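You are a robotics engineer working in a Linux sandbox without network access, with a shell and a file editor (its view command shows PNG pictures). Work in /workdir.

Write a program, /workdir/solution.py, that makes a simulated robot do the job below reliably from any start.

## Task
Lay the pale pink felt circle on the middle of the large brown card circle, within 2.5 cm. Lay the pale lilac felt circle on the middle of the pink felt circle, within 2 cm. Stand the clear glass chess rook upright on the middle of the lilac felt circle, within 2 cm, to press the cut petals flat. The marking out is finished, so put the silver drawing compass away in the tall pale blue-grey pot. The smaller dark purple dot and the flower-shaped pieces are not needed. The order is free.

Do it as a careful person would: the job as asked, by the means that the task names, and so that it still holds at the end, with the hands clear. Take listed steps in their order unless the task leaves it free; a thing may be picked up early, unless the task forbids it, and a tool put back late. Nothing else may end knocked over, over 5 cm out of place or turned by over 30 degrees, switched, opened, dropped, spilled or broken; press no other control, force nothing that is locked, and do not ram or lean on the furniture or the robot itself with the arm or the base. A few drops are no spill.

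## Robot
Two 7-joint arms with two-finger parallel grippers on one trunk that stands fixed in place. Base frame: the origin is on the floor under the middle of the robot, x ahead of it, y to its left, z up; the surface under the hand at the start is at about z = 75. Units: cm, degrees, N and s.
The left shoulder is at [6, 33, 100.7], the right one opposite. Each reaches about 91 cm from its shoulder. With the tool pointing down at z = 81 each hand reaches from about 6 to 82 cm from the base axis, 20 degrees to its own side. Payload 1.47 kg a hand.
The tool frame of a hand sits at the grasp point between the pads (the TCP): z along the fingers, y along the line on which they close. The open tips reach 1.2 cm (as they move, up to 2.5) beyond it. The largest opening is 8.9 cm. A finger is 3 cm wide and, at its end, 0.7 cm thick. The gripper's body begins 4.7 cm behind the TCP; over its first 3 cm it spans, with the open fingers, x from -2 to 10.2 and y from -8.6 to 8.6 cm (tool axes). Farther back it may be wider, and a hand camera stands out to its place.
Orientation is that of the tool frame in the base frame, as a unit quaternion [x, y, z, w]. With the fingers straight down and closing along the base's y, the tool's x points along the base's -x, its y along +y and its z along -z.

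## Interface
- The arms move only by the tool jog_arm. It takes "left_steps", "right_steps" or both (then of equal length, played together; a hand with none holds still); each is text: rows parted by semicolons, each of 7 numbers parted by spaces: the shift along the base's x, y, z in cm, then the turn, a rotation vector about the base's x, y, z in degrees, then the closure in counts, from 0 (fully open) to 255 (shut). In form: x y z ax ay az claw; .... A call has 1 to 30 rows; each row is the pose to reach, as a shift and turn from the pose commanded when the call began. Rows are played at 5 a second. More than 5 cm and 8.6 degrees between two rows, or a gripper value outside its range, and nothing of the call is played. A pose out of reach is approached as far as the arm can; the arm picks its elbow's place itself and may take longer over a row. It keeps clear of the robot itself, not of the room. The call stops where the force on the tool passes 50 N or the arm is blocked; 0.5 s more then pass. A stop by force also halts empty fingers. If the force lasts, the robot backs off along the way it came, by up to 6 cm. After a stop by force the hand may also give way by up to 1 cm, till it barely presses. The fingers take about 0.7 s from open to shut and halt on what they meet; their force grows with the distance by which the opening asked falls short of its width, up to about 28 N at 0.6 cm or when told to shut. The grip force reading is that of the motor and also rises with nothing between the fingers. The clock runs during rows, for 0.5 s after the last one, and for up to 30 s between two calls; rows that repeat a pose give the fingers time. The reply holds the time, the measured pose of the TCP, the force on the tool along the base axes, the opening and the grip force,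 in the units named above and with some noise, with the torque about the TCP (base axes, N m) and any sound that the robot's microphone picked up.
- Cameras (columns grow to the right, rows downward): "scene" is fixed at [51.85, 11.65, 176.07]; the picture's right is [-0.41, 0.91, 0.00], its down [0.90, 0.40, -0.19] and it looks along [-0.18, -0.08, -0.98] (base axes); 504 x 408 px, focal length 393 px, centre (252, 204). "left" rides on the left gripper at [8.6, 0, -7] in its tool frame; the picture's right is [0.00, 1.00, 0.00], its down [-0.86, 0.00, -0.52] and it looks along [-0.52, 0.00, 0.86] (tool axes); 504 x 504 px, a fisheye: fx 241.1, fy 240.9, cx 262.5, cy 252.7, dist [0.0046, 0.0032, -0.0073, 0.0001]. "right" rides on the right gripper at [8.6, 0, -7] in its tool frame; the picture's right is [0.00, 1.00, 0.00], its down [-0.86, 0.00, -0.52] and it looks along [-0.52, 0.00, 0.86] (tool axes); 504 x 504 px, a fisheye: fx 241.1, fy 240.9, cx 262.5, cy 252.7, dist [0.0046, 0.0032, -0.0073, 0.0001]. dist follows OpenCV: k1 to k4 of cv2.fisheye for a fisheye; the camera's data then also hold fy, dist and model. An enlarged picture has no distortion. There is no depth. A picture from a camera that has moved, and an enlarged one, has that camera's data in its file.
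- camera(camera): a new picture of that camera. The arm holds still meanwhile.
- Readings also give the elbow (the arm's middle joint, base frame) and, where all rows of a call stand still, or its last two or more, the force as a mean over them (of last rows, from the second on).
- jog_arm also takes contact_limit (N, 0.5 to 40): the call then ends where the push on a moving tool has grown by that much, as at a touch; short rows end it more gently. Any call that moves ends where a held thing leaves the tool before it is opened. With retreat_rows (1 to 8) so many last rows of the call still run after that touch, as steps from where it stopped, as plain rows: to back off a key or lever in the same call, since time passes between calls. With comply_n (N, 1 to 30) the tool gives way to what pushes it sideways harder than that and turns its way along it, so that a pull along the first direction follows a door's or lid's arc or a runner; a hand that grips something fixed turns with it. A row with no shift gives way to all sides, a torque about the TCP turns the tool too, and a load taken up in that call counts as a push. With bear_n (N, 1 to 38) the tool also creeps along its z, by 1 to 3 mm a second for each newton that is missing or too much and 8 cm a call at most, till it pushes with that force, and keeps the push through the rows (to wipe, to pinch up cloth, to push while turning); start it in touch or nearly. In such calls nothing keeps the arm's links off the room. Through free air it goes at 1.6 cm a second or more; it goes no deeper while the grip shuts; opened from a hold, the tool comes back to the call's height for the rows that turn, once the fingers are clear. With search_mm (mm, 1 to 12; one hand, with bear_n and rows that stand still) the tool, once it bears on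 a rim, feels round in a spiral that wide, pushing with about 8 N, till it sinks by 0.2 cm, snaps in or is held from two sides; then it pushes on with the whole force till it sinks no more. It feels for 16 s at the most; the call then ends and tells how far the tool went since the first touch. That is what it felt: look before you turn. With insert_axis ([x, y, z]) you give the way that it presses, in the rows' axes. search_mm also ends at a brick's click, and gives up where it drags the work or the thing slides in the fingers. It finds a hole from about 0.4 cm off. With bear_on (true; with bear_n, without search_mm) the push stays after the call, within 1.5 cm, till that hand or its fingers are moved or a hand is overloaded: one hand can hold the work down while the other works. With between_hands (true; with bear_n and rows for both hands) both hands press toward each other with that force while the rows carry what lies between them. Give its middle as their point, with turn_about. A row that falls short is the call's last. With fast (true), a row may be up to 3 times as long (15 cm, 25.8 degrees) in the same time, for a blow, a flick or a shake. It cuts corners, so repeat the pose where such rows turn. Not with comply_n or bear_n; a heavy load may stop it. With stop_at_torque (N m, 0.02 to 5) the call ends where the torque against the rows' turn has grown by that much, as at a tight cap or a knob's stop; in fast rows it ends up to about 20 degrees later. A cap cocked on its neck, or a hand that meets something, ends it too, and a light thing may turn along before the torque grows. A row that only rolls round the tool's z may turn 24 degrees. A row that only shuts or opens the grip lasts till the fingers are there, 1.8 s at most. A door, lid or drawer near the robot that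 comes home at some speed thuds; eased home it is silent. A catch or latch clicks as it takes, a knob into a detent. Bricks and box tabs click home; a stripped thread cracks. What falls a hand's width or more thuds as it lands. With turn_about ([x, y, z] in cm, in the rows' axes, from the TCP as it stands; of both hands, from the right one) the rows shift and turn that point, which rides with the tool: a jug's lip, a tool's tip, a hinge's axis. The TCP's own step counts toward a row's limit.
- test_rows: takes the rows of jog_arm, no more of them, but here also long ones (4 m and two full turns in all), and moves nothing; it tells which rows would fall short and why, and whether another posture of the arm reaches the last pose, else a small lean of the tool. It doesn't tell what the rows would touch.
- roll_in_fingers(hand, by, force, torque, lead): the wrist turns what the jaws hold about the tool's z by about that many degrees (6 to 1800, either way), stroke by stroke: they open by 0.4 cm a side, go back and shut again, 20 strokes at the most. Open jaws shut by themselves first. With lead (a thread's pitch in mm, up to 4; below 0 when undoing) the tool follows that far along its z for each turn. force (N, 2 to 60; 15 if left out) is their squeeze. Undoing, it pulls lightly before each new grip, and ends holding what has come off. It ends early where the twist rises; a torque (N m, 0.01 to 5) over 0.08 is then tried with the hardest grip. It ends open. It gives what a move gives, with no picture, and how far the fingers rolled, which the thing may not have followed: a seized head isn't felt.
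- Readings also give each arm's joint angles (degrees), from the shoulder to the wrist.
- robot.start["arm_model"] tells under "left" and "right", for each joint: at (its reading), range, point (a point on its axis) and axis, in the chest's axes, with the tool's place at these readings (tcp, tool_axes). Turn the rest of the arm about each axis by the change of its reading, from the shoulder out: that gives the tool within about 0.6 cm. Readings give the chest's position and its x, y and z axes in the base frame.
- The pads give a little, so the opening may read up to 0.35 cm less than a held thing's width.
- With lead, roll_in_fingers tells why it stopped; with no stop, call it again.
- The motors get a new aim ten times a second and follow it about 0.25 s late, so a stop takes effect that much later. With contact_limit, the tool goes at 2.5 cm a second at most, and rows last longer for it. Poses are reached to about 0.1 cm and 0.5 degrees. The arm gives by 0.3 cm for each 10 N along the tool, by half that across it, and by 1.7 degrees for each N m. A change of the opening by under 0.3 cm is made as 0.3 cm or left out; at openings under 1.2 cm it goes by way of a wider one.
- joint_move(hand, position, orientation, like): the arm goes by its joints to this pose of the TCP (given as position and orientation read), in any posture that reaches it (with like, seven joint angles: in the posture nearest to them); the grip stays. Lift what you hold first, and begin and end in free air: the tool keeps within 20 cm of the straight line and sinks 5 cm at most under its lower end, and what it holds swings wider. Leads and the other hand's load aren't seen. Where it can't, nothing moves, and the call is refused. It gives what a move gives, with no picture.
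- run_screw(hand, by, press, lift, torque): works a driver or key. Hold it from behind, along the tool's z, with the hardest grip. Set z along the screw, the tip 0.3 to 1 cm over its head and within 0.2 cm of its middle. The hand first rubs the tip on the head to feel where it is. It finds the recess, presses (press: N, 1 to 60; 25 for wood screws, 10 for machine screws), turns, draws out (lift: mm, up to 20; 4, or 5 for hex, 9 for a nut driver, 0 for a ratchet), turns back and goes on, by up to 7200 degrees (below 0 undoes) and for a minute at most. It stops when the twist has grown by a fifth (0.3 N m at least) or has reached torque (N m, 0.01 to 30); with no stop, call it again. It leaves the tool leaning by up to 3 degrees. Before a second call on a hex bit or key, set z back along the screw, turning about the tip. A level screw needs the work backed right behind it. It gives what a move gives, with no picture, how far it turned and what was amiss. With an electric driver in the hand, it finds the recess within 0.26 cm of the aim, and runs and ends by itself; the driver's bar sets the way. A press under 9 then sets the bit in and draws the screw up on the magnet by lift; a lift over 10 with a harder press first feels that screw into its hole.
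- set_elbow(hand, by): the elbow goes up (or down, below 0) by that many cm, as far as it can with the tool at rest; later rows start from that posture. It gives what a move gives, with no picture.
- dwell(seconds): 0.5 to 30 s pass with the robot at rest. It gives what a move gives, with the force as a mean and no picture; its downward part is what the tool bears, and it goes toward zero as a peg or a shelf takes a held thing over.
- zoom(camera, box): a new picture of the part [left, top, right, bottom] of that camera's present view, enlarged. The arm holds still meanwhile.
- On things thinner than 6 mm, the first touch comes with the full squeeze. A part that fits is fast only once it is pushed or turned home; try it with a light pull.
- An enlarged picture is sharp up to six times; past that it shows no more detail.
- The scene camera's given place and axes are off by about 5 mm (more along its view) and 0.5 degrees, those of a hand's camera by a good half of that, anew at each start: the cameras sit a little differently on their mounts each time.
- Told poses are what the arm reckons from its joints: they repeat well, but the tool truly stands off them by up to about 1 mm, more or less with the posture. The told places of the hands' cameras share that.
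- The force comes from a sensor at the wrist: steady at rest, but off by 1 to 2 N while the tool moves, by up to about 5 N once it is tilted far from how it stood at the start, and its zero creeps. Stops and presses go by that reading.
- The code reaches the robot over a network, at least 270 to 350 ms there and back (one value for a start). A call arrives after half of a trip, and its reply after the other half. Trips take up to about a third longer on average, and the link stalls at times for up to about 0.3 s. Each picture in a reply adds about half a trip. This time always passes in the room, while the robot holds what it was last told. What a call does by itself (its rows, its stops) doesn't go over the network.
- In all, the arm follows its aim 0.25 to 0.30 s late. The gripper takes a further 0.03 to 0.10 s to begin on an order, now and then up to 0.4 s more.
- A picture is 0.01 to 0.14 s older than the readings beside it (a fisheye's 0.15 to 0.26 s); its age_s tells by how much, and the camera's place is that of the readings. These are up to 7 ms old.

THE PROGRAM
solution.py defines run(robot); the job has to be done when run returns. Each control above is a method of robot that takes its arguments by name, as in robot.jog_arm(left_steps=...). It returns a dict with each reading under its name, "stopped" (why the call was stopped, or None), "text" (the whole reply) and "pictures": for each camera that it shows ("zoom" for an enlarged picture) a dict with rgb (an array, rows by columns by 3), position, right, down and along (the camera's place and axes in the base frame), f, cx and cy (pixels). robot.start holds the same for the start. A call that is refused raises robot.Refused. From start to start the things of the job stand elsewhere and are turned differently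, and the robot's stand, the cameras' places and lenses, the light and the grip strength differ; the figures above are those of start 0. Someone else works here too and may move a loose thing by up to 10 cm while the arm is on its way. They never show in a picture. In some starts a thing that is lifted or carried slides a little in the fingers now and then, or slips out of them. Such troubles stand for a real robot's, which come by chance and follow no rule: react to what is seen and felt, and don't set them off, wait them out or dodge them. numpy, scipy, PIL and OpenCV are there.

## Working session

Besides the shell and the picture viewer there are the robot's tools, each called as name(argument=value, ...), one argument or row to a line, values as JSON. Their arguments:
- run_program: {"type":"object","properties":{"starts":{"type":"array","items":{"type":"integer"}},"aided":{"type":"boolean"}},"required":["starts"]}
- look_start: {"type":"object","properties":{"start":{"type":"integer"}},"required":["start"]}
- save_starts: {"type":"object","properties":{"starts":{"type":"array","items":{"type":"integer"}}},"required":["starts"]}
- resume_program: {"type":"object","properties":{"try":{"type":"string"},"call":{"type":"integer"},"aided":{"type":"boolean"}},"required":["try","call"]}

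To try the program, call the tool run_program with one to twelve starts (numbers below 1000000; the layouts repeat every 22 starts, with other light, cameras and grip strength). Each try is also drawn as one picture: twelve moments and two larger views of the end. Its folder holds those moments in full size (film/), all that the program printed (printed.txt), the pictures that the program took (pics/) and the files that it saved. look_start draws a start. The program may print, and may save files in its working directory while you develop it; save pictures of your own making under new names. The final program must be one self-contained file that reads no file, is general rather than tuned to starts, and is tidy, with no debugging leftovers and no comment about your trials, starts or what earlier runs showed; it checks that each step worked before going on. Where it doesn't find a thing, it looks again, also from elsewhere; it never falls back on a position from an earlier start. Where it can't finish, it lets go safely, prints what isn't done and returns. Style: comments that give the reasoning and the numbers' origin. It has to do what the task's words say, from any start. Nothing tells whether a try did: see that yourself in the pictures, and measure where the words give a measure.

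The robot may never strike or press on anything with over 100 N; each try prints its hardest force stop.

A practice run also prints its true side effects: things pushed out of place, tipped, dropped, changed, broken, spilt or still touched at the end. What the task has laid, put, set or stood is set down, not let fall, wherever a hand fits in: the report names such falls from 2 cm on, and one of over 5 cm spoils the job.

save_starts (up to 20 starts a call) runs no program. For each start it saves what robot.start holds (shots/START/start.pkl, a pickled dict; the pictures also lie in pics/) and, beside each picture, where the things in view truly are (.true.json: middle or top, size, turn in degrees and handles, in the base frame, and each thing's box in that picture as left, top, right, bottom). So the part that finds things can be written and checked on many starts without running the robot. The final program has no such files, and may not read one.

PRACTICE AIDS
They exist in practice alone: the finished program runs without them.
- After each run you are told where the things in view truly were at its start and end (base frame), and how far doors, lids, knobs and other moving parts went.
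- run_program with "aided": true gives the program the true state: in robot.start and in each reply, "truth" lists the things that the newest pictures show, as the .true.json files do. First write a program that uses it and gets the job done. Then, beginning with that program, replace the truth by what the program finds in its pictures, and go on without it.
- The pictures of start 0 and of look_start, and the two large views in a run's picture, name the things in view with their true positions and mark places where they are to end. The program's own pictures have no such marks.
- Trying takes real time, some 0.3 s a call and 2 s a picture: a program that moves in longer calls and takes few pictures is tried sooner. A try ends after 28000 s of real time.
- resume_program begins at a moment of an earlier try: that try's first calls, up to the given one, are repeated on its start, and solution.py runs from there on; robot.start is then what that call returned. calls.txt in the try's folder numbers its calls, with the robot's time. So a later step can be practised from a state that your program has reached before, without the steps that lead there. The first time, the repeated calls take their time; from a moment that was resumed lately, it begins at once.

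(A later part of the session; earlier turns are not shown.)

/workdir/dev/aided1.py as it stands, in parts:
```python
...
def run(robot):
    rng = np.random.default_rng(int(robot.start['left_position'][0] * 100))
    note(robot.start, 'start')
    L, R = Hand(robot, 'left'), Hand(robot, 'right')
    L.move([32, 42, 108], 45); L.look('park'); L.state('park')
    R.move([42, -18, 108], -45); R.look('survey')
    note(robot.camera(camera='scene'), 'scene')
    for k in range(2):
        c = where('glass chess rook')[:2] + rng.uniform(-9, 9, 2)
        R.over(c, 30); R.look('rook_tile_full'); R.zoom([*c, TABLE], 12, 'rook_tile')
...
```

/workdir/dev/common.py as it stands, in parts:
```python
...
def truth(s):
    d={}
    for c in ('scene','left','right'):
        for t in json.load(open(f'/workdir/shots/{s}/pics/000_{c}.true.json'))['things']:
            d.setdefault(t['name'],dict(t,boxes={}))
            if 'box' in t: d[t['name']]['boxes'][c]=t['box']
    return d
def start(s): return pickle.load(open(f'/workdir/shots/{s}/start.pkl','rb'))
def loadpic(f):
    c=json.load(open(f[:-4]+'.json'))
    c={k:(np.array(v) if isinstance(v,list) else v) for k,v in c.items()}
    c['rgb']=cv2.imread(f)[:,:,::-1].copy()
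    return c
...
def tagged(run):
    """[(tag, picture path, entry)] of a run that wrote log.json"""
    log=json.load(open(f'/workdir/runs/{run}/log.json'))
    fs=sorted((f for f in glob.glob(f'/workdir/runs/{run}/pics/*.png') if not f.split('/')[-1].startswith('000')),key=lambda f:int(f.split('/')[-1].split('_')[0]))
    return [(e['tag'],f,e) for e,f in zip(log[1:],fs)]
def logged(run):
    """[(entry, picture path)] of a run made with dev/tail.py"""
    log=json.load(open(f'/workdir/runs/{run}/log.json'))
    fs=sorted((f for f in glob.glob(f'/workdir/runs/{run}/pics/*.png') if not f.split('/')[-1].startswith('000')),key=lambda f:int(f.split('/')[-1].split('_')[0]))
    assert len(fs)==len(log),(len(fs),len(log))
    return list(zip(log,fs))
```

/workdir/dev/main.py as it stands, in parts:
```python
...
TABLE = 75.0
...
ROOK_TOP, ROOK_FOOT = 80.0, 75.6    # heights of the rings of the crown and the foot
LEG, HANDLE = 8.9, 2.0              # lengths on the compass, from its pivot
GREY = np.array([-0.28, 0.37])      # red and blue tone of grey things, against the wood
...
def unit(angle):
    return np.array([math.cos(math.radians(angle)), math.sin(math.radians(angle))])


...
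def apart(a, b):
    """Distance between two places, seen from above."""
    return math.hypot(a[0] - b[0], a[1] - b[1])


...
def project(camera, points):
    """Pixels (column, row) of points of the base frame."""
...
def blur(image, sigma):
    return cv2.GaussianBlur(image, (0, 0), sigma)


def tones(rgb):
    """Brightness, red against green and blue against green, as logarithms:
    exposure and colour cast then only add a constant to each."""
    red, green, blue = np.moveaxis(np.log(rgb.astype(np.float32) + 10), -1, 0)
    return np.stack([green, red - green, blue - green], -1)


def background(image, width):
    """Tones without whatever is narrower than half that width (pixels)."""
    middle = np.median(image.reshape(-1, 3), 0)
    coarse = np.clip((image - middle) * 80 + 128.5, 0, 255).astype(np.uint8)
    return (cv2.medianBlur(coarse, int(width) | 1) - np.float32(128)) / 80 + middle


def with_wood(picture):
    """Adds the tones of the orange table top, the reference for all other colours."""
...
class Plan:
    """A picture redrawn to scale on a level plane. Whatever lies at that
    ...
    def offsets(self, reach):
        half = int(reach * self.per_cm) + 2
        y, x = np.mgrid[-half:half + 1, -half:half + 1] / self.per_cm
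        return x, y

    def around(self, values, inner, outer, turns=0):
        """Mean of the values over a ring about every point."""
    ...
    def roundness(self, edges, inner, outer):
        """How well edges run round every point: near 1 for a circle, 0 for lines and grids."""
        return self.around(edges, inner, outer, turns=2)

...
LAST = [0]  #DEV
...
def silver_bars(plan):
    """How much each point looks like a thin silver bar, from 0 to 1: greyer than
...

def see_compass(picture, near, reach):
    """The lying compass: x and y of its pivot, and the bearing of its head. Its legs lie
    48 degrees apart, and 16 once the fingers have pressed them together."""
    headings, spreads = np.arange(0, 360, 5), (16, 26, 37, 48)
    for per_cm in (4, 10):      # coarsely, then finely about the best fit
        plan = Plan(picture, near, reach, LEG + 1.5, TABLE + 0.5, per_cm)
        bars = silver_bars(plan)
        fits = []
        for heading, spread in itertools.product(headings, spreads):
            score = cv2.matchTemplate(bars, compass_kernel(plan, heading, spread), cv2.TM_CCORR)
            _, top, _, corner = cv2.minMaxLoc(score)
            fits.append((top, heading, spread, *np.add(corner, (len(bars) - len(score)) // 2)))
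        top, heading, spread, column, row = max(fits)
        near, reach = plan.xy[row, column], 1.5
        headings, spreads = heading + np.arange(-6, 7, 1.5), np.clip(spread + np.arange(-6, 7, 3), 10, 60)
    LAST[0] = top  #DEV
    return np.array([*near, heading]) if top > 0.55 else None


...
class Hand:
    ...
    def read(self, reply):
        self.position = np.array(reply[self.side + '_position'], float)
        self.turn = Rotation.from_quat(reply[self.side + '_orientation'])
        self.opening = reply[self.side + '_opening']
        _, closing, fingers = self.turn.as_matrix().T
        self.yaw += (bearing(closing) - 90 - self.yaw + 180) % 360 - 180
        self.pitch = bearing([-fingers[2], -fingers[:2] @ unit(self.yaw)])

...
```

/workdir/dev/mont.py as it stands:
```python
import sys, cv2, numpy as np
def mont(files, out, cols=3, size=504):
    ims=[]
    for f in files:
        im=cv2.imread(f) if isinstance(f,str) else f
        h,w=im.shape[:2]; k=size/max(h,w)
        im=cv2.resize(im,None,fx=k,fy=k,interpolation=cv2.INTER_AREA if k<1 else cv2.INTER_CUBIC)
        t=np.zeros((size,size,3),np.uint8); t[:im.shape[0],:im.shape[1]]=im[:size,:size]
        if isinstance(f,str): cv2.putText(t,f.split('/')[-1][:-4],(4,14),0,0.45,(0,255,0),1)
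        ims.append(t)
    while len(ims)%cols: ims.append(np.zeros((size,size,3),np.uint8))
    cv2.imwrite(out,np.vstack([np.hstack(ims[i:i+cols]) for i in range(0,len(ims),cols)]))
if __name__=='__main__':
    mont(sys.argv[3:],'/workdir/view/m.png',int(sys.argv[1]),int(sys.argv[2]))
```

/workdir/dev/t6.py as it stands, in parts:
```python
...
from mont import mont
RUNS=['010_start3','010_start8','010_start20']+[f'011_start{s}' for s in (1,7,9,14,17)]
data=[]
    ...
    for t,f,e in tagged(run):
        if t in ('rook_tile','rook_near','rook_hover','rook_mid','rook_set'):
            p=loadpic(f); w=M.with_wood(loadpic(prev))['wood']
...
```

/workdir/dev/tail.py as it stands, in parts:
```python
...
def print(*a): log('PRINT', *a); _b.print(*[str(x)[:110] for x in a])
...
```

View /workdir/view/m.png

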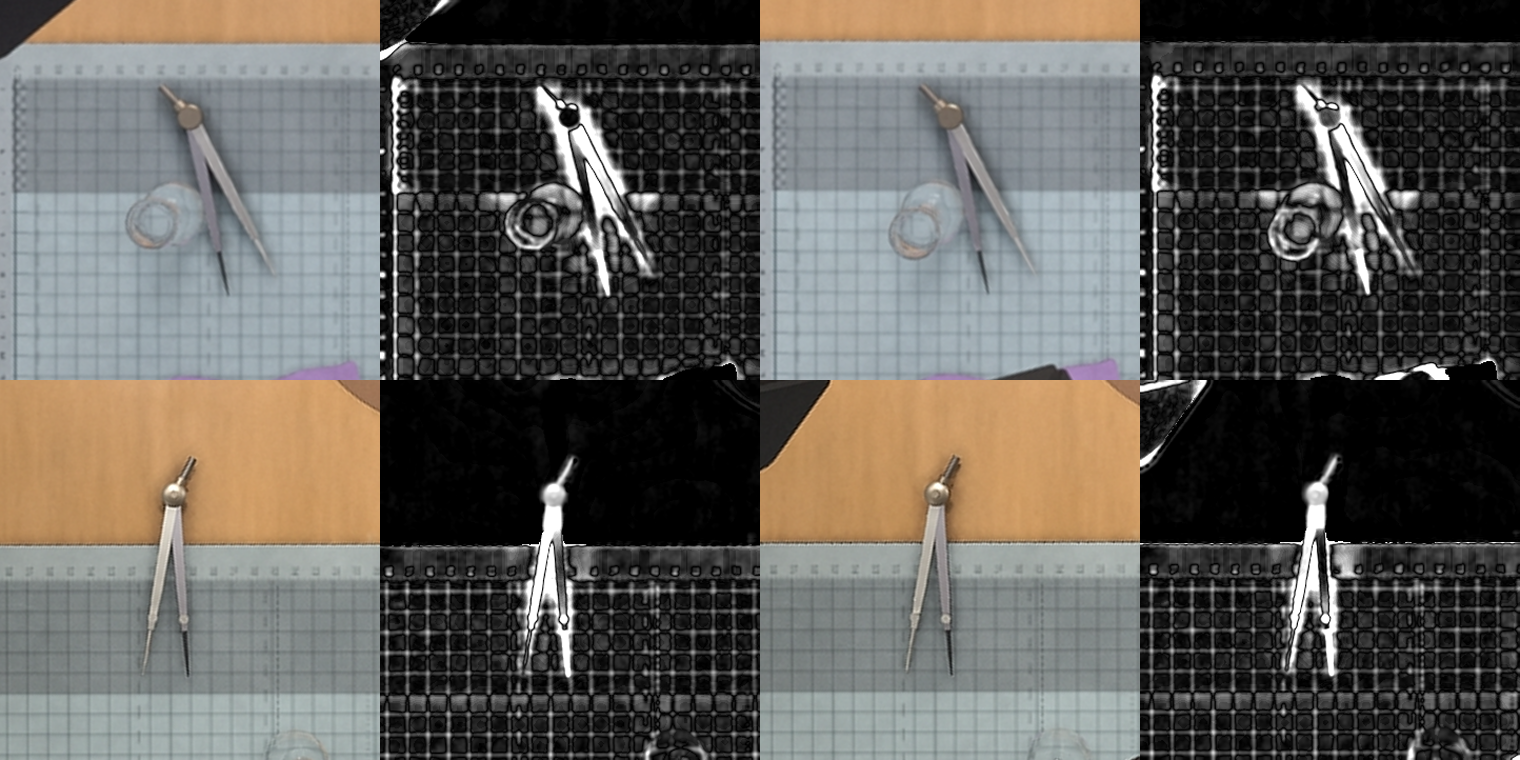

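```bash
cd /workdir; cat dev/t11.py | head -60; python3 - <<'E'
import sys; sys.path.insert(0,'dev')
from common import *
import glob,collections
for r in sorted(glob.glob('runs/01[2-8]*')):
    try:
        L=logged(r[5:]); print(r, dict(collections.Counter(e['tag'] for e,f in L if e['tag'].startswith('see_'))))
    except Exception as x: print(r,'ERR',x)
for s in range(22):
    t=truth(s); c=np.array(t['large card circle']['centre'][:2]) if 'large card circle' in t else 0
    g=lambda n: (np.array(t[n]['centre'])-[*c,0]).round(1).tolist() if n in t else None
    print(s,c,'compass',g('drawing compass'),t.get('drawing compass',{}).get('yaw'),'rook',g('glass chess rook'),'pot',g('pencil pot'))
E
```

```text
from common import *; import main as M, os, glob, sys, time
N={'card':'large card circle','pink':'pink felt circle','lilac':'lilac felt circle','pot':'pencil pot','compass':'drawing compass'}
def pics():
    for s in sorted(map(int,os.listdir('/workdir/shots'))):
        T=truth(s); st=start(s)
        for cam in('scene','right'): yield 'st_'+cam,f'{s}',st['pictures'][cam],{k:v for k,v in T.items() if cam in v['boxes']},None
    for run in sorted(glob.glob('/workdir/runs/01[2-9]*')+glob.glob('/workdir/runs/0[2-9]*')):
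        run=run.split('/')[-1]
        for e,f in logged(run):
            if 'zoom' not in f and e['truth']: yield ('scene' if 'scene' in f else 'hand'),run[9:]+'/'+str(e['n']),loadpic(f),e['truth'],e
for what in sys.argv[1:]:
    res={}
    for kind,name,p,T,e in pics():
        if kind=='hand' and not (e['tag']=='see_'+what or (what in('pink','lilac') and (e['tag'] in('see_pink','see_lilac') or name.startswith('10')))): continue
        near,reach=(M.MIDDLE,34) if kind!='hand' else (np.array(e['near']),e['reach']) if 'near' in e else (np.array([40,-10]),12)
        if kind=='hand' and what=='compass': continue
        t0=time.time(); r=M.SIGHT[what][0](M.with_wood(p),near,reach); sc=round(float(M.LAST[0]),2)
        c=np.array(T[N[what]]['centre'][:2]) if N[what] in T and T[N[what]]['centre'][2]<80.5 else None
        if c is not None and what=='compass': c=c+3.5*M.unit(T[N[what]]['yaw'])
        if c is not None and abs(c-near).max()>reach: c=None
        if c is not None and what=='pink' and N['lilac'] in T and M.apart(c,T[N['lilac']]['centre'])<3: c=None
        k='none' if r is None and c is None else 'miss' if r is None else 'FALSE' if c is None or M.apart(r,c)>2.2 else 'ok'
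        res.setdefault(kind,{}).setdefault(k,[]).append((sc,name,round(M.apart(r,c),1) if k=='ok' else None if r is None else np.round(r).tolist()))
    for t,d in res.items():
        o=d.get('ok',[]); n=d.get('none',[])
        print(what,t,'ok',len(o),[x[:2] for x in sorted(o)[:4]],'err',max([x[2] for x in o]+[0]),'| none',max([x[:2] for x in n]+[(0,'')]),'| miss',[x[:2] for x in d.get('miss',[])][:8],'| FALSE',len(d.get('FALSE',[])),d.get('FALSE',[])[:5])
    print('time',round(time.time()-t0,2))
runs/012_start14 {'see_pink': 15, 'see_pot': 3, 'see_compass': 3, 'see_card': 6, 'see_lilac': 8, 'see_rook': 8}
runs/012_start2 {'see_pink': 14, 'see_pot': 3, 'see_compass': 3, 'see_card': 5, 'see_lilac': 8, 'see_rook': 12}
runs/013_start20 {'see_pink': 14, 'see_pot': 3, 'see_compass': 3, 'see_card': 5, 'see_lilac': 8, 'see_rook': 4}
runs/013_start21 {'see_pink': 14, 'see_pot': 3, 'see_compass': 3, 'see_card': 5, 'see_lilac': 14, 'see_rook': 4}
runs/013_start4 {'see_pink': 14, 'see_pot': 3, 'see_compass': 3, 'see_card': 5, 'see_lilac': 8, 'see_rook': 4}
runs/013_start7 {'see_pink': 15, 'see_pot': 7, 'see_compass': 55, 'see_card': 6, 'see_lilac': 14, 'see_rook': 3}
runs/015_start1009 {'see_rook': 1}
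runs/015_start1017 {'see_rook': 1}
runs/016_start1005 {'see_pink': 13, 'see_pot': 3, 'see_compass': 3, 'see_card': 5, 'see_lilac': 6, 'see_rook': 3}
runs/016_start1009 {'see_pink': 13, 'see_pot': 3, 'see_compass': 3, 'see_card': 5, 'see_lilac': 6, 'see_rook': 9}
runs/016_start1017 {'see_pink': 14, 'see_pot': 3, 'see_compass': 3, 'see_card': 6, 'see_lilac': 6, 'see_rook': 4}
runs/016_start7 {'see_pink': 14, 'see_pot': 4, 'see_compass': 3, 'see_card': 6, 'see_lilac': 6, 'see_rook': 5}
runs/017_start1017 {}
runs/018_start10 {'see_pink': 27, 'see_pot': 7, 'see_compass': 30, 'see_card': 16, 'see_lilac': 17, 'see_rook': 209}
runs/018_start12 {'see_pink': 150, 'see_pot': 5, 'see_compass': 6, 'see_card': 19, 'see_lilac': 10}
runs/018_start5 {'see_pink': 19, 'see_pot': 7, 'see_compass': 87, 'see_card': 8, 'see_lilac': 10, 'see_rook': 11}
0 [ 54. -11.] compass [-24.7, 4.4, 75.4] 3.0 rook [-22.4, 20.1, 77.8] pot [3.9, 32.5, 79.8]
1 [ 59. -11.] compass [-18.0, 5.9, 75.4] -39.0 rook [-18.1, 27.0, 77.8] pot [10.0, 32.0, 79.7]
2 [49. -6.] compass [-27.0, 6.5, 75.4] 72.0 rook [-18.0, 16.5, 77.8] pot [10.0, 32.0, 79.7]
3 [59. -6.] compass [-16.6, 8.0, 75.4] -96.0 rook [-18.5, 18.1, 77.8] pot [10.0, 32.0, 79.7]
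4 [ 54. -11.] compass [-27.1, 0.6, 75.4] 82.0 rook [-17.0, 22.5, 77.8] pot [10.0, 32.0, 79.7]
5 [59. -6.] compass [-22.3, 8.3, 75.4] -90.0 rook [-17.2, 22.0, 77.8] pot [10.0, 32.0, 79.7]
6 [ 54. -16.] compass [-21.3, 8.4, 75.4] 127.0 rook [-8.9, 15.7, 77.8] pot [10.0, 32.0, 79.7]
7 [ 54. -21.] compass [-17.2, 9.4, 75.4] 177.0 rook [-21.8, 16.6, 77.8] pot [10.4, 40.2, 79.7]
8 [ 64. -11.] compass [-11.1, 9.9, 75.4] 2.0 rook [-17.3, 15.8, 77.8] pot [10.0, 32.0, 79.7]
9 [59. -6.] compass [-17.0, 8.8, 75.4] 8.0 rook [-10.8, 27.4, 77.8] pot [10.3, 37.0, 79.7]
10 [ 59. -16.] compass [-27.4, -0.7, 75.4] -103.0 rook [-8.0, 24.3, 77.8] pot [10.0, 32.0, 79.7]
11 [ 54. -16.] compass [-23.3, 8.1, 75.4] -150.0 rook [-13.1, 21.1, 77.8] pot [10.0, 32.0, 79.7]
12 [ 59. -16.] compass [-27.6, 2.9, 75.4] 105.0 rook [-9.7, 24.4, 77.8] pot [10.0, 32.0, 79.7]
13 [ 59. -16.] compass [-21.5, 8.3, 75.4] -54.0 rook [-24.0, 19.5, 77.8] pot [10.0, 32.0, 79.7]
14 [69. -6.] compass [-13.9, 6.0, 75.4] 26.0 rook [-7.8, 15.2, 77.8] pot [4.7, 34.6, 79.9]
15 [ 59. -16.] compass [-17.2, 7.7, 75.4] 13.0 rook [-14.9, 20.6, 77.8] pot [10.0, 32.0, 79.7]
16 [54. -6.] compass [-15.4, 9.1, 75.4] -170.0 rook [-18.3, 21.2, 77.8] pot [10.0, 32.0, 79.7]
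17 [49. -6.] compass [-0.7, 10.1, 75.4] -4.0 rook [-21.8, 25.6, 77.8] pot [10.0, 32.0, 79.7]
18 [64. -6.] compass [-14.5, 5.6, 75.4] -155.0 rook [-13.0, 23.2, 77.8] pot [10.0, 32.0, 79.7]
19 [54. -6.] compass [-18.9, 4.0, 75.4] -9.0 rook [-19.1, 25.1, 77.8] pot [10.0, 32.0, 79.7]
20 [ 59. -16.] compass [-25.6, -6.7, 75.4] 87.0 rook [-22.0, 23.0, 77.8] pot [10.0, 32.0, 79.7]
21 [ 54. -21.] compass [-27.9, 2.2, 75.4] 101.0 rook [-14.9, 26.7, 77.8] pot [10.0, 32.0, 79.7]
```

```bash
cd /workdir; grep "SEE compass" runs/018_start10/out.txt | head -11 | cut -c1-120; cat > dev/t12.py <<'E'
import sys, time, glob, itertools, pickle
from common import *
import main as M
from main import *
def data():
    for r in sorted(glob.glob('/workdir/runs/01[2-9]*')+glob.glob('/workdir/runs/0[2-9]*')):
        run=r.split('/')[-1]; seen=set()
        try: L=logged(run)
        except Exception: continue
        for e,f in L:
            if e['tag']=='see_compass':
                key=(tuple(np.round(e['near'])),e['reach'],round(e['r']['left_position'][2]))
                if key not in seen:
                    seen.add(key)
                    p=loadpic(f); p['wood']=M.with_wood(loadpic(prev))['wood']
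                    yield run[4:]+'/%d'%e['n'],p,np.array(e['near']),e['reach'],e['truth'].get('drawing compass')
            prev=f
def new(picture, near, reach, per_cm=8, width=2.0):
    plan = Plan(picture, near, reach, LEG + 0.5, TABLE + 0.5, per_cm)
    edges = (plan.edges(width) * plan.seen).astype(np.complex64)
    bars = silver_bars(plan)
    x, y = plan.offsets(LEG)
    n=len(x)//2
    E={};B={}
    for angle in range(0,360,3):
        cos, sin = unit(angle)
        along, across = x*cos + y*sin, abs(y*cos - x*sin)
        on=(along>1.5)&(along<LEG-0.7)
        band=(on*np.clip((0.5-0.025*along-across)*per_cm+.5,0,1)).astype(np.float32)
        E[angle]=cv2.matchTemplate(-(edges*np.complex64(np.exp(-2j*np.radians(angle)))).real,band/band.sum(),cv2.TM_CCORR).clip(0)
    hub=plan.roundness(edges,0.4,0.7)[n:-n,n:-n].clip(0)
    fits=[]
    for a in range(0,360,3):
        for s in range(12,55,3):
            sc=np.minimum(E[a],E[(a+s)%360])*np.sqrt(hub)
            _,top,_,c=cv2.minMaxLoc(sc); fits.append((top,a,s,c))
    top,a,s,(c,r)=max(fits)
    return top**(2/3),plan.xy[r+n,c+n],(a+s/2+360)%360-180,s,E[a][r,c],E[(a+s)%360][r,c],hub[r,c]
if __name__=='__main__':
    T=[];F=[];MISS=[]
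    for name,p,near,reach,t in data():
        t0=time.time(); r=new(p,near,reach); dt=time.time()-t0
        o=M.see_compass(p,near,reach); os_=M.LAST[0]
        piv=None if t is None or t['centre'][2]>76.5 else np.array(t['centre'][:2])+3.5*unit(t['yaw'])
        hit=piv is not None and apart(r[1],piv)<2.2
        row='%.2f %s r%d old %.2f spread %d legs %.2f %.2f hub %.2f %s'%(r[0],name,reach,os_,r[3],r[4],r[5],r[6], np.round(r[1]) if not hit else '' if o is None else 'd %.2f %.1f'%(apart(o,r[1]),(o[2]-r[2]+180)%360-180))
        (T if hit else MISS if piv is not None and abs(piv-near).max()<reach-1 else F).append(row)
    print('true',len(T)); print('\n'.join(sorted(T)[:22])); print('miss'); print('\n'.join(MISS)); print('false',len(F)); print('\n'.join(sorted(F)[::-1][:10])); print(dt)
E
cd dev; time python3 t12.py
```

```text
    0 SEE compass pic 28 None score 0.11 err None true [ 30.8 -20.1]
    0 SEE compass pic 31 None score 0.31 err None true [ 30.8 -20.1]
    0 SEE compass pic 34 None score 0.44 err None true [ 30.8 -20.1]
    0 SEE compass pic 37 None score 0.48 err None true [ 30.8 -20.1]
    0 SEE compass pic 40 None score 0.37 err None true [ 30.8 -20.1]
    0 SEE compass pic 43 None score 0.50 err None true [ 30.8 -20.1]
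    0 SEE compass pic 46 None score 0.22 err None true [ 30.8 -20.1]
    0 SEE compass pic 49 [ 30.55 -20.15 287.  ] score 0.62 err [-0.26 -0.04] true [ 30.8 -20.1]
    0 SEE compass pic 53 [ 30.5  -19.85 288.  ] score 0.66 err [-0.31  0.26] true [ 30.8 -20.1]
    0 SEE compass pic 56 [ 30.45 -20.   287.  ] score 0.66 err [-0.36  0.11] true [ 30.8 -20.1]
    0 SEE compass pic 74 None score 0.50 err None true [45.3 -4.6]Traceback (most recent call last):
  File "/workdir/dev/t12.py", line 41, in <module>
    for name,p,near,reach,t in data():
                               ~~~~^^
  File "/workdir/dev/t12.py", line 12, in data
    key=(tuple(np.round(e['near'])),e['reach'],round(e['r']['left_position'][2]))
                                                     ~~~~~~^^^^^^^^^^^^^^^^^
KeyError: 'left_position'

real	0m1.176s
user	0m1.147s
sys	0m0.126s
```

```bash
cd /workdir/dev; sed -i "s|,round(e\['r'\]\['left_position'\]\[2\]))|,round(json.load(open(f[:-4]+'.json'))['position'][2]))|" t12.py; time python3 t12.py
```

```text
true 49
0.33 start21/28 r10 old 0.68 spread 42 legs 0.50 0.53 hub 0.14 d 1.46 -2.0
0.45 start20/28 r10 old 0.73 spread 39 legs 0.74 0.79 hub 0.16 d 1.58 -2.0
0.49 start21/35 r3 old 0.81 spread 54 legs 0.82 0.82 hub 0.18 d 0.20 -2.0
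0.49 start4/28 r10 old 0.68 spread 51 legs 0.73 0.73 hub 0.23 d 0.33 -1.0
0.49 start7/30 r10 old 0.66 spread 48 legs 0.75 0.76 hub 0.21 d 0.05 1.5
0.51 start20/36 r3 old 0.77 spread 45 legs 0.85 0.89 hub 0.19 d 0.60 2.5
0.52 start12/37 r3 old 0.81 spread 54 legs 0.86 0.90 hub 0.20 d 0.18 0.0
0.53 start20/33 r3 old 0.77 spread 48 legs 0.85 0.86 hub 0.21 d 0.53 0.0
0.54 start1005/35 r3 old 0.67 spread 48 legs 0.80 0.79 hub 0.24 d 0.23 -1.5
0.54 start1009/28 r10 old 0.76 spread 45 legs 0.84 0.76 hub 0.27 d 0.05 -1.0
0.54 start21/32 r3 old 0.82 spread 51 legs 0.86 0.93 hub 0.21 d 0.18 -0.5
0.55 start10/74 r10 old 0.50 spread 12 legs 0.77 0.83 hub 0.29 
0.55 start2/35 r3 old 0.66 spread 48 legs 0.86 0.82 hub 0.24 d 0.36 1.0
0.55 start5/56 r10 old 0.38 spread 15 legs 0.77 0.69 hub 0.34 
0.56 start14/34 r3 old 0.75 spread 45 legs 0.91 0.86 hub 0.24 d 0.28 1.0
0.56 start2/28 r11 old 0.80 spread 51 legs 0.82 0.86 hub 0.26 d 0.06 -1.5
0.56 start2/32 r3 old 0.73 spread 51 legs 0.84 0.88 hub 0.25 d 0.43 -1.5
0.56 start4/33 r3 old 0.77 spread 45 legs 0.92 0.93 hub 0.21 d 0.55 2.0
0.56 start4/36 r3 old 0.74 spread 48 legs 0.84 0.86 hub 0.24 d 0.53 0.5
0.57 start1009/35 r3 old 0.73 spread 48 legs 0.89 0.84 hub 0.27 d 0.13 0.5
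0.57 start12/32 r10 old 0.83 spread 48 legs 0.87 0.92 hub 0.25 d 0.02 0.0
0.58 start1005/32 r3 old 0.71 spread 48 legs 0.92 0.87 hub 0.25 d 0.20 1.5
miss
0.59 start12/40 r3 old 0.81 spread 12 legs 0.66 0.74 hub 0.47 [ 28. -12.]
false 96
0.61 start5/151 r10 old 0.34 spread 15 legs 0.85 0.85 hub 0.31 [ 46. -10.]
0.61 start5/121 r3 old 0.54 spread 15 legs 0.77 0.77 hub 0.38 [65. 20.]
0.60 start5/171 r3 old 0.55 spread 15 legs 0.75 0.76 hub 0.38 [65. 20.]
0.60 start5/167 r10 old 0.58 spread 18 legs 0.87 0.84 hub 0.30 [62. -0.]
0.59 start10/43 r10 old 0.50 spread 15 legs 0.76 0.75 hub 0.36 [65. 10.]
0.59 start10/102 r3 old 0.56 spread 15 legs 0.77 0.76 hub 0.35 [65. 10.]
0.58 start5/71 r10 old 0.49 spread 18 legs 0.73 0.72 hub 0.37 [65. 20.]
0.58 start5/181 r10 old 0.47 spread 33 legs 0.72 0.73 hub 0.37 [65. 20.]
0.58 start5/117 r10 old 0.55 spread 15 legs 0.86 0.86 hub 0.27 [57.  0.]
0.57 start5/80 r10 old 0.35 spread 15 legs 0.88 0.83 hub 0.27 [67. -0.]
0.4454214572906494
real	3m0.424s
user	2m58.822s
sys	0m1.472s
```

```bash
cd /workdir/dev; cat > t13.py <<'E'
from t12 import *
from mont import mont
import pickle,os
if not os.path.exists('/tmp/cd.pkl'): pickle.dump(list(data()),open('/tmp/cd.pkl','wb'))
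D={d[0]:d for d in pickle.load(open('/tmp/cd.pkl','rb'))}
def bars2(plan):
    own = blur(plan.tones, 0.06 * plan.per_cm)
    ground = background(own, 2.5 * plan.per_cm)
    colour, ground_colour = (np.linalg.norm(t[..., 1:] - GREY, axis=-1) for t in (own, ground))
    greyer = (ground_colour - colour) / np.maximum(ground_colour, 0.25) / 0.7
    bright, red, blue = np.moveaxis(own - ground, -1, 0)
    contrast = np.maximum(bright / 0.2, red / 0.08) * (ground_colour < 0.2) * (colour < 0.3)
    return (np.clip(np.maximum(greyer, contrast), 0, 1) * plan.seen).astype(np.float32)
if __name__=='__main__':
    ims=[]
    for n,c in (('start5/56',(42.8,14.9)),('start10/74',(45.9,-1.2)),('start10/102',(65.8,5)),('start10/121',(81.6,21))):
        _,p,near,reach,t=D[n]
        pl=M.Plan(p,np.array(c),3,6,75.5,10)
        px=M.project(p,np.dstack([pl.xy,np.full(pl.xy.shape[:2],75.5)])).astype(np.float32)
        ims+= [cv2.remap(p['rgb'][:,:,::-1].copy(),px,None,cv2.INTER_CUBIC)]+[cv2.cvtColor((b*255).astype(np.uint8),cv2.COLOR_GRAY2BGR) for b in (silver_bars(pl),bars2(pl))]
    mont(ims,'/workdir/view/m.png',6,260)
E
python3 t13.py
```

```text
(no output)
```

View /workdir/view/m.png

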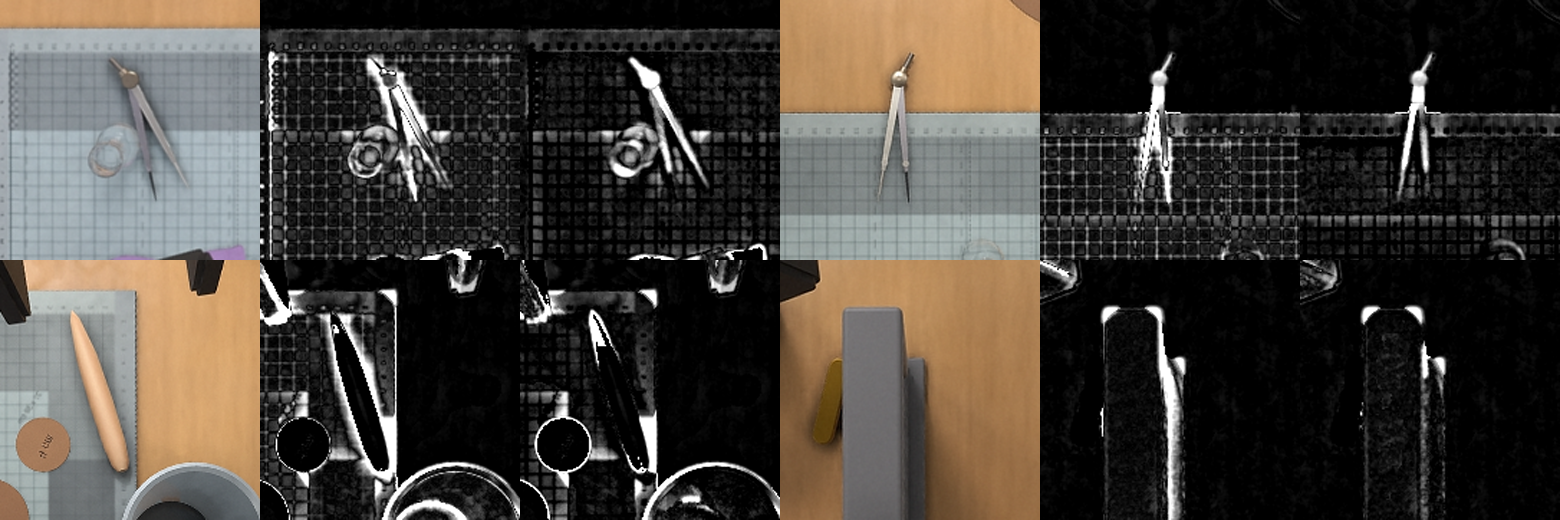

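```bash
cd /workdir/dev; cat > t14.py <<'E'
from t13 import *
import t13, os
M.silver_bars=bars2
def one(d):
    name,p,near,reach,t=d
    piv=None if t is None or t['centre'][2]>76.5 else np.array(t['centre'][:2])+3.5*unit(t['yaw'])
    o=M.see_compass(p,near,reach,0); s=M.LAST[0]
    hit=piv is not None and apart(o,piv)<2.4
    row='%.2f %s r%d %s'%(s,name,reach,np.round(o))
    return ('T' if hit else 'M' if piv is not None and abs(piv-near).max()<reach-1 else 'F'),row
sc=[]
for s in sorted(map(int,os.listdir('/workdir/shots'))):
    sc.append(('scene%d'%s,M.with_wood(start(s)['pictures']['scene']),M.MIDDLE,34,truth(s).get('drawing compass')))
from multiprocessing import Pool
with Pool(2) as P:
    for data_ in (list(D.values()),sc):
        R=P.map(one,data_)
        for k,n in (('T',12),('M',14),('F',6)):
            r=sorted(x[1] for x in R if x[0]==k); print(k,len(r)); print('  '+'\n  '.join((r if k=='T' else r[::-1])[:n]))
E
sed -i 's/^def see_compass(picture, near, reach):/def see_compass(picture, near, reach, least=0.55):/; s/if top > 0.55 else None/if top > least else None/' main.py; time OMP_NUM_THREADS=1 python3 t14.py
```

```text
T 51
  0.44 start5/65 r10 [ 42.  10. 247.]
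  0.48 start10/80 r10 [ 45.  -5. 273.]
  0.48 start5/105 r10 [ 43.  11. 250.]
  0.51 start10/77 r10 [ 45.  -5. 274.]
  0.52 start5/102 r10 [ 42.  10. 248.]
  0.53 start5/196 r10 [ 43.  11. 250.]
  0.53 start5/53 r10 [ 42.  10. 248.]
  0.53 start5/56 r10 [ 43.  11. 248.]
  0.54 start10/74 r10 [ 45.  -5. 274.]
  0.61 start1017/30 r10 [ 37.  -1. 300.]
  0.65 start1017/37 r3 [ 37.  -1. 300.]
  0.66 start1017/34 r3 [ 37.  -1. 300.]
M 0
  
F 95
  0.54 start5/171 r3 [ 65.  23. 266.]
  0.50 start5/62 r10 [ 66.  17. 272.]
  0.49 start5/193 r10 [45. 15. 64.]
  0.49 start5/111 r10 [44. 15. 64.]
  0.48 start5/167 r10 [ 66.  17. 274.]
  0.48 start10/37 r10 [ 66.   7. 272.]
T 41
  0.57 scene1009 r34 [39. -2. 22.]
  0.57 scene17 r34 [52.  2. 26.]
  0.58 scene1006 r34 [ 35.   3. 220.]
  0.60 scene10 r34 [ 30. -20. 285.]
  0.60 scene1005 r34 [45. -8. 43.]
  0.61 scene1015 r34 [ 42.  -1. 294.]
  0.61 scene19 r34 [39. -3. 22.]
  0.62 scene1017 r34 [ 37.  -0. 300.]
  0.62 scene21 r34 [ 26. -16. 130.]
  0.63 scene6 r34 [ 32.  -6. 157.]
  0.64 scene1 r34 [ 44.  -8. 350.]
  0.64 scene1007 r34 [51.  4. 26.]
M 1
  0.49 scene11 r34 [ 61.  23. 102.]
F 0
  
real	1m38.736s
user	2m58.000s
sys	0m0.678s
```

```bash
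cd /workdir/dev; cat > t15.py <<'E'
from t13 import *
import t13, os
M.silver_bars=bars2
def kern(wb,cut,wm,gap):
  def compass_kernel(plan, heading, spread):
    x, y = plan.offsets(LEG + 1)
    outside = np.hypot(x, y) - 0.6      # the hub
    for angle, length, width in ((heading, HANDLE, 0.22),
                                 (heading + 180 - spread / 2, LEG-cut, 0.33),
                                 (heading + 180 + spread / 2, LEG-cut, 0.33)):
        cos, sin = unit(angle)
        ahead = np.clip(x * cos + y * sin, 0, length)
        taper = 1 - 0.8 * (ahead / LEG) ** 2
        outside = np.minimum(outside, np.hypot(x - ahead * cos, y - ahead * sin) - width * taper)
    inside = np.clip(0.5 - outside * plan.per_cm, 0, 1)
    margin = ((outside > gap) & (outside < 0.8))*1.0
    back=-(x*unit(heading)[0]+y*unit(heading)[1])/(np.hypot(x,y)+1e-6)
    margin*=1+wb*(back>unit(spread/2)[0])
    return (inside / inside.sum() - wm*margin / margin.sum()).astype(np.float32)
  return compass_kernel
TN='start5/65 start10/80 start5/105 start10/77 start5/53 start10/74 start1017/30 start1017/37 start10/49'.split()
FN='start5/171 start5/62 start5/167 start10/37 start10/102 start5/121'.split()
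def one(v):
    M.compass_kernel=kern(*v); out=[]
    for n in TN+FN:
        name,p,near,reach,t=D[n]; M.see_compass(p,near,reach,0); out.append('%.2f'%M.LAST[0])
    return str(v)+' '+' '.join(out[:len(TN)])+' | '+' '.join(out[len(TN):])
from multiprocessing import Pool
with Pool(2) as P: print('\n'.join(P.map(one,[(0,0,1,.15),(3,0,1,.15),(0,1.3,1,.15),(3,1.3,1,.15),(8,1.3,1,.15),(3,1.3,1.5,.15),(3,1.3,1,.25),(8,0,1,.15)])))
E
time OMP_NUM_THREADS=1 python3 t15.py
```

```text
(0, 0, 1, 0.15) 0.44 0.48 0.48 0.51 0.53 0.54 0.61 0.65 0.70 | 0.54 0.50 0.48 0.48 0.37 0.38
(3, 0, 1, 0.15) 0.46 0.50 0.50 0.51 0.53 0.53 0.61 0.63 0.70 | 0.46 0.38 0.47 0.32 0.37 0.37
(0, 1.3, 1, 0.15) 0.45 0.50 0.50 0.52 0.54 0.56 0.65 0.71 0.73 | 0.38 0.51 0.51 0.49 0.38 0.39
(3, 1.3, 1, 0.15) 0.47 0.50 0.51 0.51 0.54 0.54 0.65 0.71 0.73 | 0.47 0.50 0.42 0.35 0.38 0.38
(8, 1.3, 1, 0.15) 0.48 0.51 0.52 0.51 0.54 0.54 0.65 0.71 0.73 | 0.51 0.48 0.41 0.37 0.39 0.46
(3, 1.3, 1.5, 0.15) 0.36 0.45 0.44 0.46 0.47 0.50 0.65 0.70 0.70 | 0.44 0.35 0.37 0.32 0.33 0.31
(3, 1.3, 1, 0.25) 0.46 0.49 0.50 0.51 0.53 0.54 0.65 0.71 0.73 | 0.48 0.52 0.52 0.35 0.39 0.42
(8, 0, 1, 0.15) 0.47 0.50 0.51 0.51 0.53 0.53 0.61 0.62 0.70 | 0.49 0.37 0.40 0.33 0.38 0.46
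real	0m59.581s
user	1m53.794s
sys	0m0.788s
```

```bash
cd /workdir/dev; cat > t16.py <<'E'
import sys, glob, os, pickle
from common import *
import main as M
from main import *
def data():
    for run in ['010_start3','010_start8','010_start20']+[f'011_start{s}' for s in (1,7,9,14,17)]:
        for t,f,e in tagged(run):
            if t in ('rook_tile','rook_near','rook_hover','rook_mid','rook_set'):
                p=loadpic(f); w=M.with_wood(loadpic(prev))['wood']
                ray=p['along']+(252-p['cx'])/p['f']*p['right']+(252-p['cy'])/p['f']*p['down']
                c=p['position']+ray*(77.5-p['position'][2])/ray[2]
                yield run[4:]+'/'+f[-12:-9],dict(p,wood=w),c[:2],10 if t=='rook_tile' else 3,e['truth'].get('glass chess rook')
            prev=f
    for r in sorted(glob.glob('/workdir/runs/01[2-9]*')+glob.glob('/workdir/runs/0[2-9]*')):
        run=r.split('/')[-1]; seen=set()
        try: L=logged(run)
        except Exception: continue
        for e,f in L:
            if e['tag']=='see_rook' and run[:3]!='015':
                key=(tuple(np.round(e['near'])),e['reach'],round(json.load(open(f[:-4]+'.json'))['position'][2]))
                if key not in seen:
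                    seen.add(key)
                    p=loadpic(f); p['wood']=M.with_wood(loadpic(prev))['wood']
                    yield run[4:]+'/%d'%e['n'],p,np.array(e['near']),e['reach'],e['truth'].get('glass chess rook')
            prev=f
def one(d):
    name,p,near,reach,t=d
    pc=22
    crown = Plan(p, near, reach, 2, ROOK_TOP, pc); foot = Plan(p, near, reach, 2, ROOK_FOOT, pc)
    c=crown.roundness(crown.edges(), 0.68, 1.1).clip(0); fe=foot.edges(); f=foot.roundness(fe, 1.38, 1.54).clip(0)
    op = np.linalg.norm([crown.around(tone, -1, 0.6) - crown.around(tone, 1.3, 1.7) for tone in np.moveaxis(crown.tones, -1, 0)], axis=0)
    f2=maximum_filter(f,5)
    s=np.sqrt(c*f)*crown.within; out=[]
    for i in range(5):
        b=np.unravel_index(s.argmax(),s.shape)
        out.append((name,reach,round(p['position'][2]),t is not None and apart(crown.xy[b],t['centre'])<1,c[b],f[b],f2[b],op[b],crown.xy[b]))
        s[np.linalg.norm(crown.xy-crown.xy[b],axis=-1)<1.5]=0
    if t is not None and abs(near-t['centre'][:2]).max()<reach-.3 and t['centre'][2]<79.5 and not any(o[3] for o in out): print('MISS',name,reach,t['centre'],near.round())
    return out
if __name__=='__main__':
    from multiprocessing import Pool
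    with Pool(2) as P: R=sum(P.imap(one,data()),[])
    pickle.dump(R,open('/tmp/rk.pkl','wb'))
E
time OMP_NUM_THREADS=1 python3 t16.py; python3 - <<'E'
import pickle,numpy as np
R=pickle.load(open('/tmp/rk.pkl','rb'))
for kind,sel in (('tile',lambda r:r[1]>6),('near',lambda r:r[1]<=6)):
    for tr in (1,0):
        x=[((r[4]*r[5])**.5,r) for r in R if sel(r) and r[3]==tr]; x.sort(key=lambda a:a[0]*(1 if tr else -1))
        print(kind,tr,len(x))
        for s,r in x[:12 if not tr and kind=='tile' else 8]: print('  %.2f %s z%d c %.2f f %.2f f2 %.2f op %.2f'%(s,r[0],r[2],*r[4:8]),r[8].round())
E
```

```text
tile 1 32
  0.32 start1/012 z105 c 0.35 f 0.29 f2 0.29 op 0.03 [41. 16.]
  0.32 start10/549 z105 c 0.63 f 0.16 f2 0.17 op 0.08 [52. -8.]
  0.33 start10/281 z105 c 0.52 f 0.20 f2 0.21 op 0.05 [51.  8.]
  0.34 start10/275 z105 c 0.63 f 0.18 f2 0.18 op 0.06 [51.  8.]
  0.36 start7/317 z105 c 0.50 f 0.26 f2 0.28 op 0.17 [32. -5.]
  0.38 start20/136 z105 c 0.52 f 0.28 f2 0.35 op 0.12 [37.  7.]
  0.38 start1009/137 z105 c 0.66 f 0.22 f2 0.23 op 0.02 [35. 20.]
  0.39 start1005/128 z105 c 0.72 f 0.21 f2 0.21 op 0.03 [44.  5.]
tile 0 408
  0.47 start10/435 z105 c 0.79 f 0.28 f2 0.31 op 1.22 [ 75. -12.]
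  0.47 start10/393 z105 c 0.63 f 0.35 f2 0.38 op 0.39 [ 75. -12.]
  0.47 start10/435 z105 c 0.71 f 0.31 f2 0.35 op 1.82 [ 77. -11.]
  0.46 start2/139 z105 c 0.75 f 0.29 f2 0.32 op 1.07 [64. -2.]
  0.42 start10/570 z105 c 0.68 f 0.26 f2 0.30 op 1.77 [ 77. -11.]
  0.42 start10/570 z105 c 0.38 f 0.47 f2 0.47 op 0.48 [85. -1.]
  0.42 start2/139 z105 c 0.65 f 0.27 f2 0.28 op 0.35 [65. -3.]
  0.42 start10/570 z105 c 0.36 f 0.48 f2 0.49 op 0.43 [85. -6.]
  0.36 start10/570 z105 c 0.61 f 0.22 f2 0.26 op 1.08 [ 75. -11.]
  0.35 start10/299 z105 c 0.57 f 0.22 f2 0.28 op 1.11 [ 74. -11.]
  0.34 start10/435 z105 c 0.56 f 0.20 f2 0.23 op 0.33 [ 75. -13.]
  0.33 start10/570 z105 c 0.38 f 0.30 f2 0.34 op 0.45 [85.  4.]
near 1 59
  0.43 start5/451 z91 c 0.53 f 0.35 f2 0.35 op 0.03 [41. 16.]
  0.45 start17/128 z91 c 0.53 f 0.39 f2 0.41 op 0.17 [27. 20.]
  0.46 start1017/142 z91 c 0.54 f 0.39 f2 0.39 op 0.03 [42. 16.]
  0.46 start10/347 z98 c 0.68 f 0.31 f2 0.31 op 0.11 [52. -7.]
  0.47 start10/325 z91 c 0.62 f 0.36 f2 0.36 op 0.26 [51.  8.]
  0.47 start21/153 z91 c 0.56 f 0.40 f2 0.41 op 0.10 [39.  6.]
  0.47 start10/350 z91 c 0.70 f 0.32 f2 0.33 op 0.47 [52. -8.]
  0.47 start1005/135 z91 c 0.61 f 0.37 f2 0.37 op 0.03 [44.  5.]
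near 0 301
  0.37 start2/143 z98 c 0.49 f 0.28 f2 0.35 op 0.42 [67. -2.]
  0.34 start8/139 z97 c 0.15 f 0.81 f2 0.85 op 0.20 [ 47. -20.]
  0.33 start8/123 z97 c 0.19 f 0.58 f2 0.69 op 0.17 [48.  4.]
  0.33 start2/143 z98 c 0.57 f 0.19 f2 0.27 op 0.88 [66. -1.]
  0.32 start10/325 z91 c 0.15 f 0.70 f2 0.75 op 0.09 [49.  6.]
  0.31 start10/397 z99 c 0.58 f 0.17 f2 0.20 op 1.12 [ 76. -11.]
  0.30 start20/143 z91 c 0.12 f 0.79 f2 0.81 op 0.14 [35.  4.]
  0.30 start14/153 z99 c 0.16 f 0.57 f2 0.60 op 0.16 [60.  8.]
real	0m33.507s
user	0m57.860s
sys	0m6.368s
```

```bash
cd /workdir/dev; python3 - <<'E'
s=open('t16.py').read()
s=s.replace("""op = np.linalg.norm([crown.around(tone, -1, 0.6) - crown.around(tone, 1.3, 1.7) for tone in np.moveaxis(crown.tones, -1, 0)], axis=0)""",
"""op = np.max([crown.around(v, -1, 0.6) - crown.around(v, 1.3, 1.7) for v in (-crown.tones[...,0], np.linalg.norm(crown.tones[...,1:]-GREY,axis=-1))], 0)""")
s=s.replace("s=np.sqrt(c*f)*crown.within","s=(np.cbrt(c*c*f)-(op-0.15).clip(0))*crown.within")
open('t16.py','w').write(s)
E
OMP_NUM_THREADS=1 python3 t16.py; cat > t17.py <<'E'
import pickle,numpy as np
R=pickle.load(open('/tmp/rk.pkl','rb'))
has={r[0] for r in R if r[3]}
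for kind,sel in (('tile',lambda r:r[1]>6),('near',lambda r:r[1]<=6)):
    for tr in (1,0):
        x=[(np.cbrt(r[4]**2*r[5])-max(r[7]-.15,0),r) for r in R if sel(r) and r[3]==tr]; x.sort(key=lambda a:a[0]*(1 if tr else -1))
        print(kind,tr,len(x),'max op %.2f'%max(r[7] for s,r in x))
        for s,r in x[:10 if not tr and kind=='tile' else 6]: print('  %.2f %s z%d c %.2f f %.2f f2 %.2f op %.2f'%(s,r[0],r[2],*r[4:8]),r[8].round(), '*' if r[0] in has else '')
E
python3 t17.py
```

```text
MISS start17/013 10 [27.2, 19.6, 77.8] [34. 15.]
tile 1 32 max op 0.14
  0.33 start1/012 z105 c 0.37 f 0.27 f2 0.29 op -0.00 [41. 16.] *
  0.38 start10/281 z105 c 0.53 f 0.20 f2 0.21 op 0.04 [51.  8.] *
  0.40 start10/549 z105 c 0.63 f 0.16 f2 0.17 op 0.04 [52. -8.] *
  0.41 start7/317 z105 c 0.53 f 0.24 f2 0.24 op 0.14 [32. -5.] *
  0.41 start10/275 z105 c 0.63 f 0.18 f2 0.18 op 0.06 [51.  8.] *
  0.42 start20/136 z105 c 0.52 f 0.28 f2 0.35 op -0.05 [37.  7.] *
tile 0 408 max op 0.32
  0.52 start10/393 z105 c 0.65 f 0.33 f2 0.36 op -0.14 [ 75. -12.] 
  0.49 start2/139 z105 c 0.68 f 0.25 f2 0.28 op -0.15 [65. -3.] 
  0.41 start10/435 z105 c 0.62 f 0.18 f2 0.22 op -0.16 [ 76. -13.] 
  0.40 start10/570 z105 c 0.38 f 0.47 f2 0.47 op -0.22 [85. -1.] 
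  0.40 start10/570 z105 c 0.36 f 0.48 f2 0.49 op -0.22 [85. -6.] 
  0.35 start10/570 z105 c 0.38 f 0.30 f2 0.34 op -0.22 [85.  4.] 
  0.34 start10/576 z105 c 0.57 f 0.13 f2 0.15 op -0.19 [ 76. -14.] 
  0.32 start10/308 z105 c 0.54 f 0.12 f2 0.17 op -0.19 [ 75. -14.] 
  0.32 start10/555 z105 c 0.30 f 0.34 f2 0.36 op -0.01 [ 58. -19.] 
  0.30 start1009/131 z105 c 0.28 f 0.36 f2 0.37 op -0.18 [41. -8.] 
near 1 59 max op 0.15
  0.46 start5/451 z91 c 0.53 f 0.35 f2 0.35 op -0.00 [41. 16.] *
  0.48 start17/128 z91 c 0.53 f 0.39 f2 0.41 op 0.14 [27. 20.] *
  0.48 start1017/142 z91 c 0.54 f 0.39 f2 0.39 op -0.00 [42. 16.] *
  0.49 start9/127 z91 c 0.51 f 0.44 f2 0.45 op 0.04 [48. 22.] *
  0.49 start1/127 z91 c 0.52 f 0.43 f2 0.45 op 0.10 [41. 16.] *
  0.50 start21/153 z91 c 0.57 f 0.39 f2 0.40 op 0.10 [39.  6.] *
near 0 301 max op 0.24
  0.41 start2/143 z98 c 0.55 f 0.24 f2 0.32 op -0.16 [67. -2.] 
  0.32 start2/157 z91 c 0.39 f 0.21 f2 0.27 op -0.02 [67. -2.] 
  0.30 start1/142 z97 c 0.42 f 0.16 f2 0.16 op -0.01 [ 58. -10.] *
  0.29 start10/588 z105 c 0.29 f 0.30 f2 0.31 op -0.01 [ 58. -18.] 
  0.29 start10/588 z105 c 0.32 f 0.23 f2 0.24 op -0.02 [ 59. -16.] 
  0.28 start10/340 z105 c 0.29 f 0.28 f2 0.29 op -0.02 [ 58. -18.] 
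```

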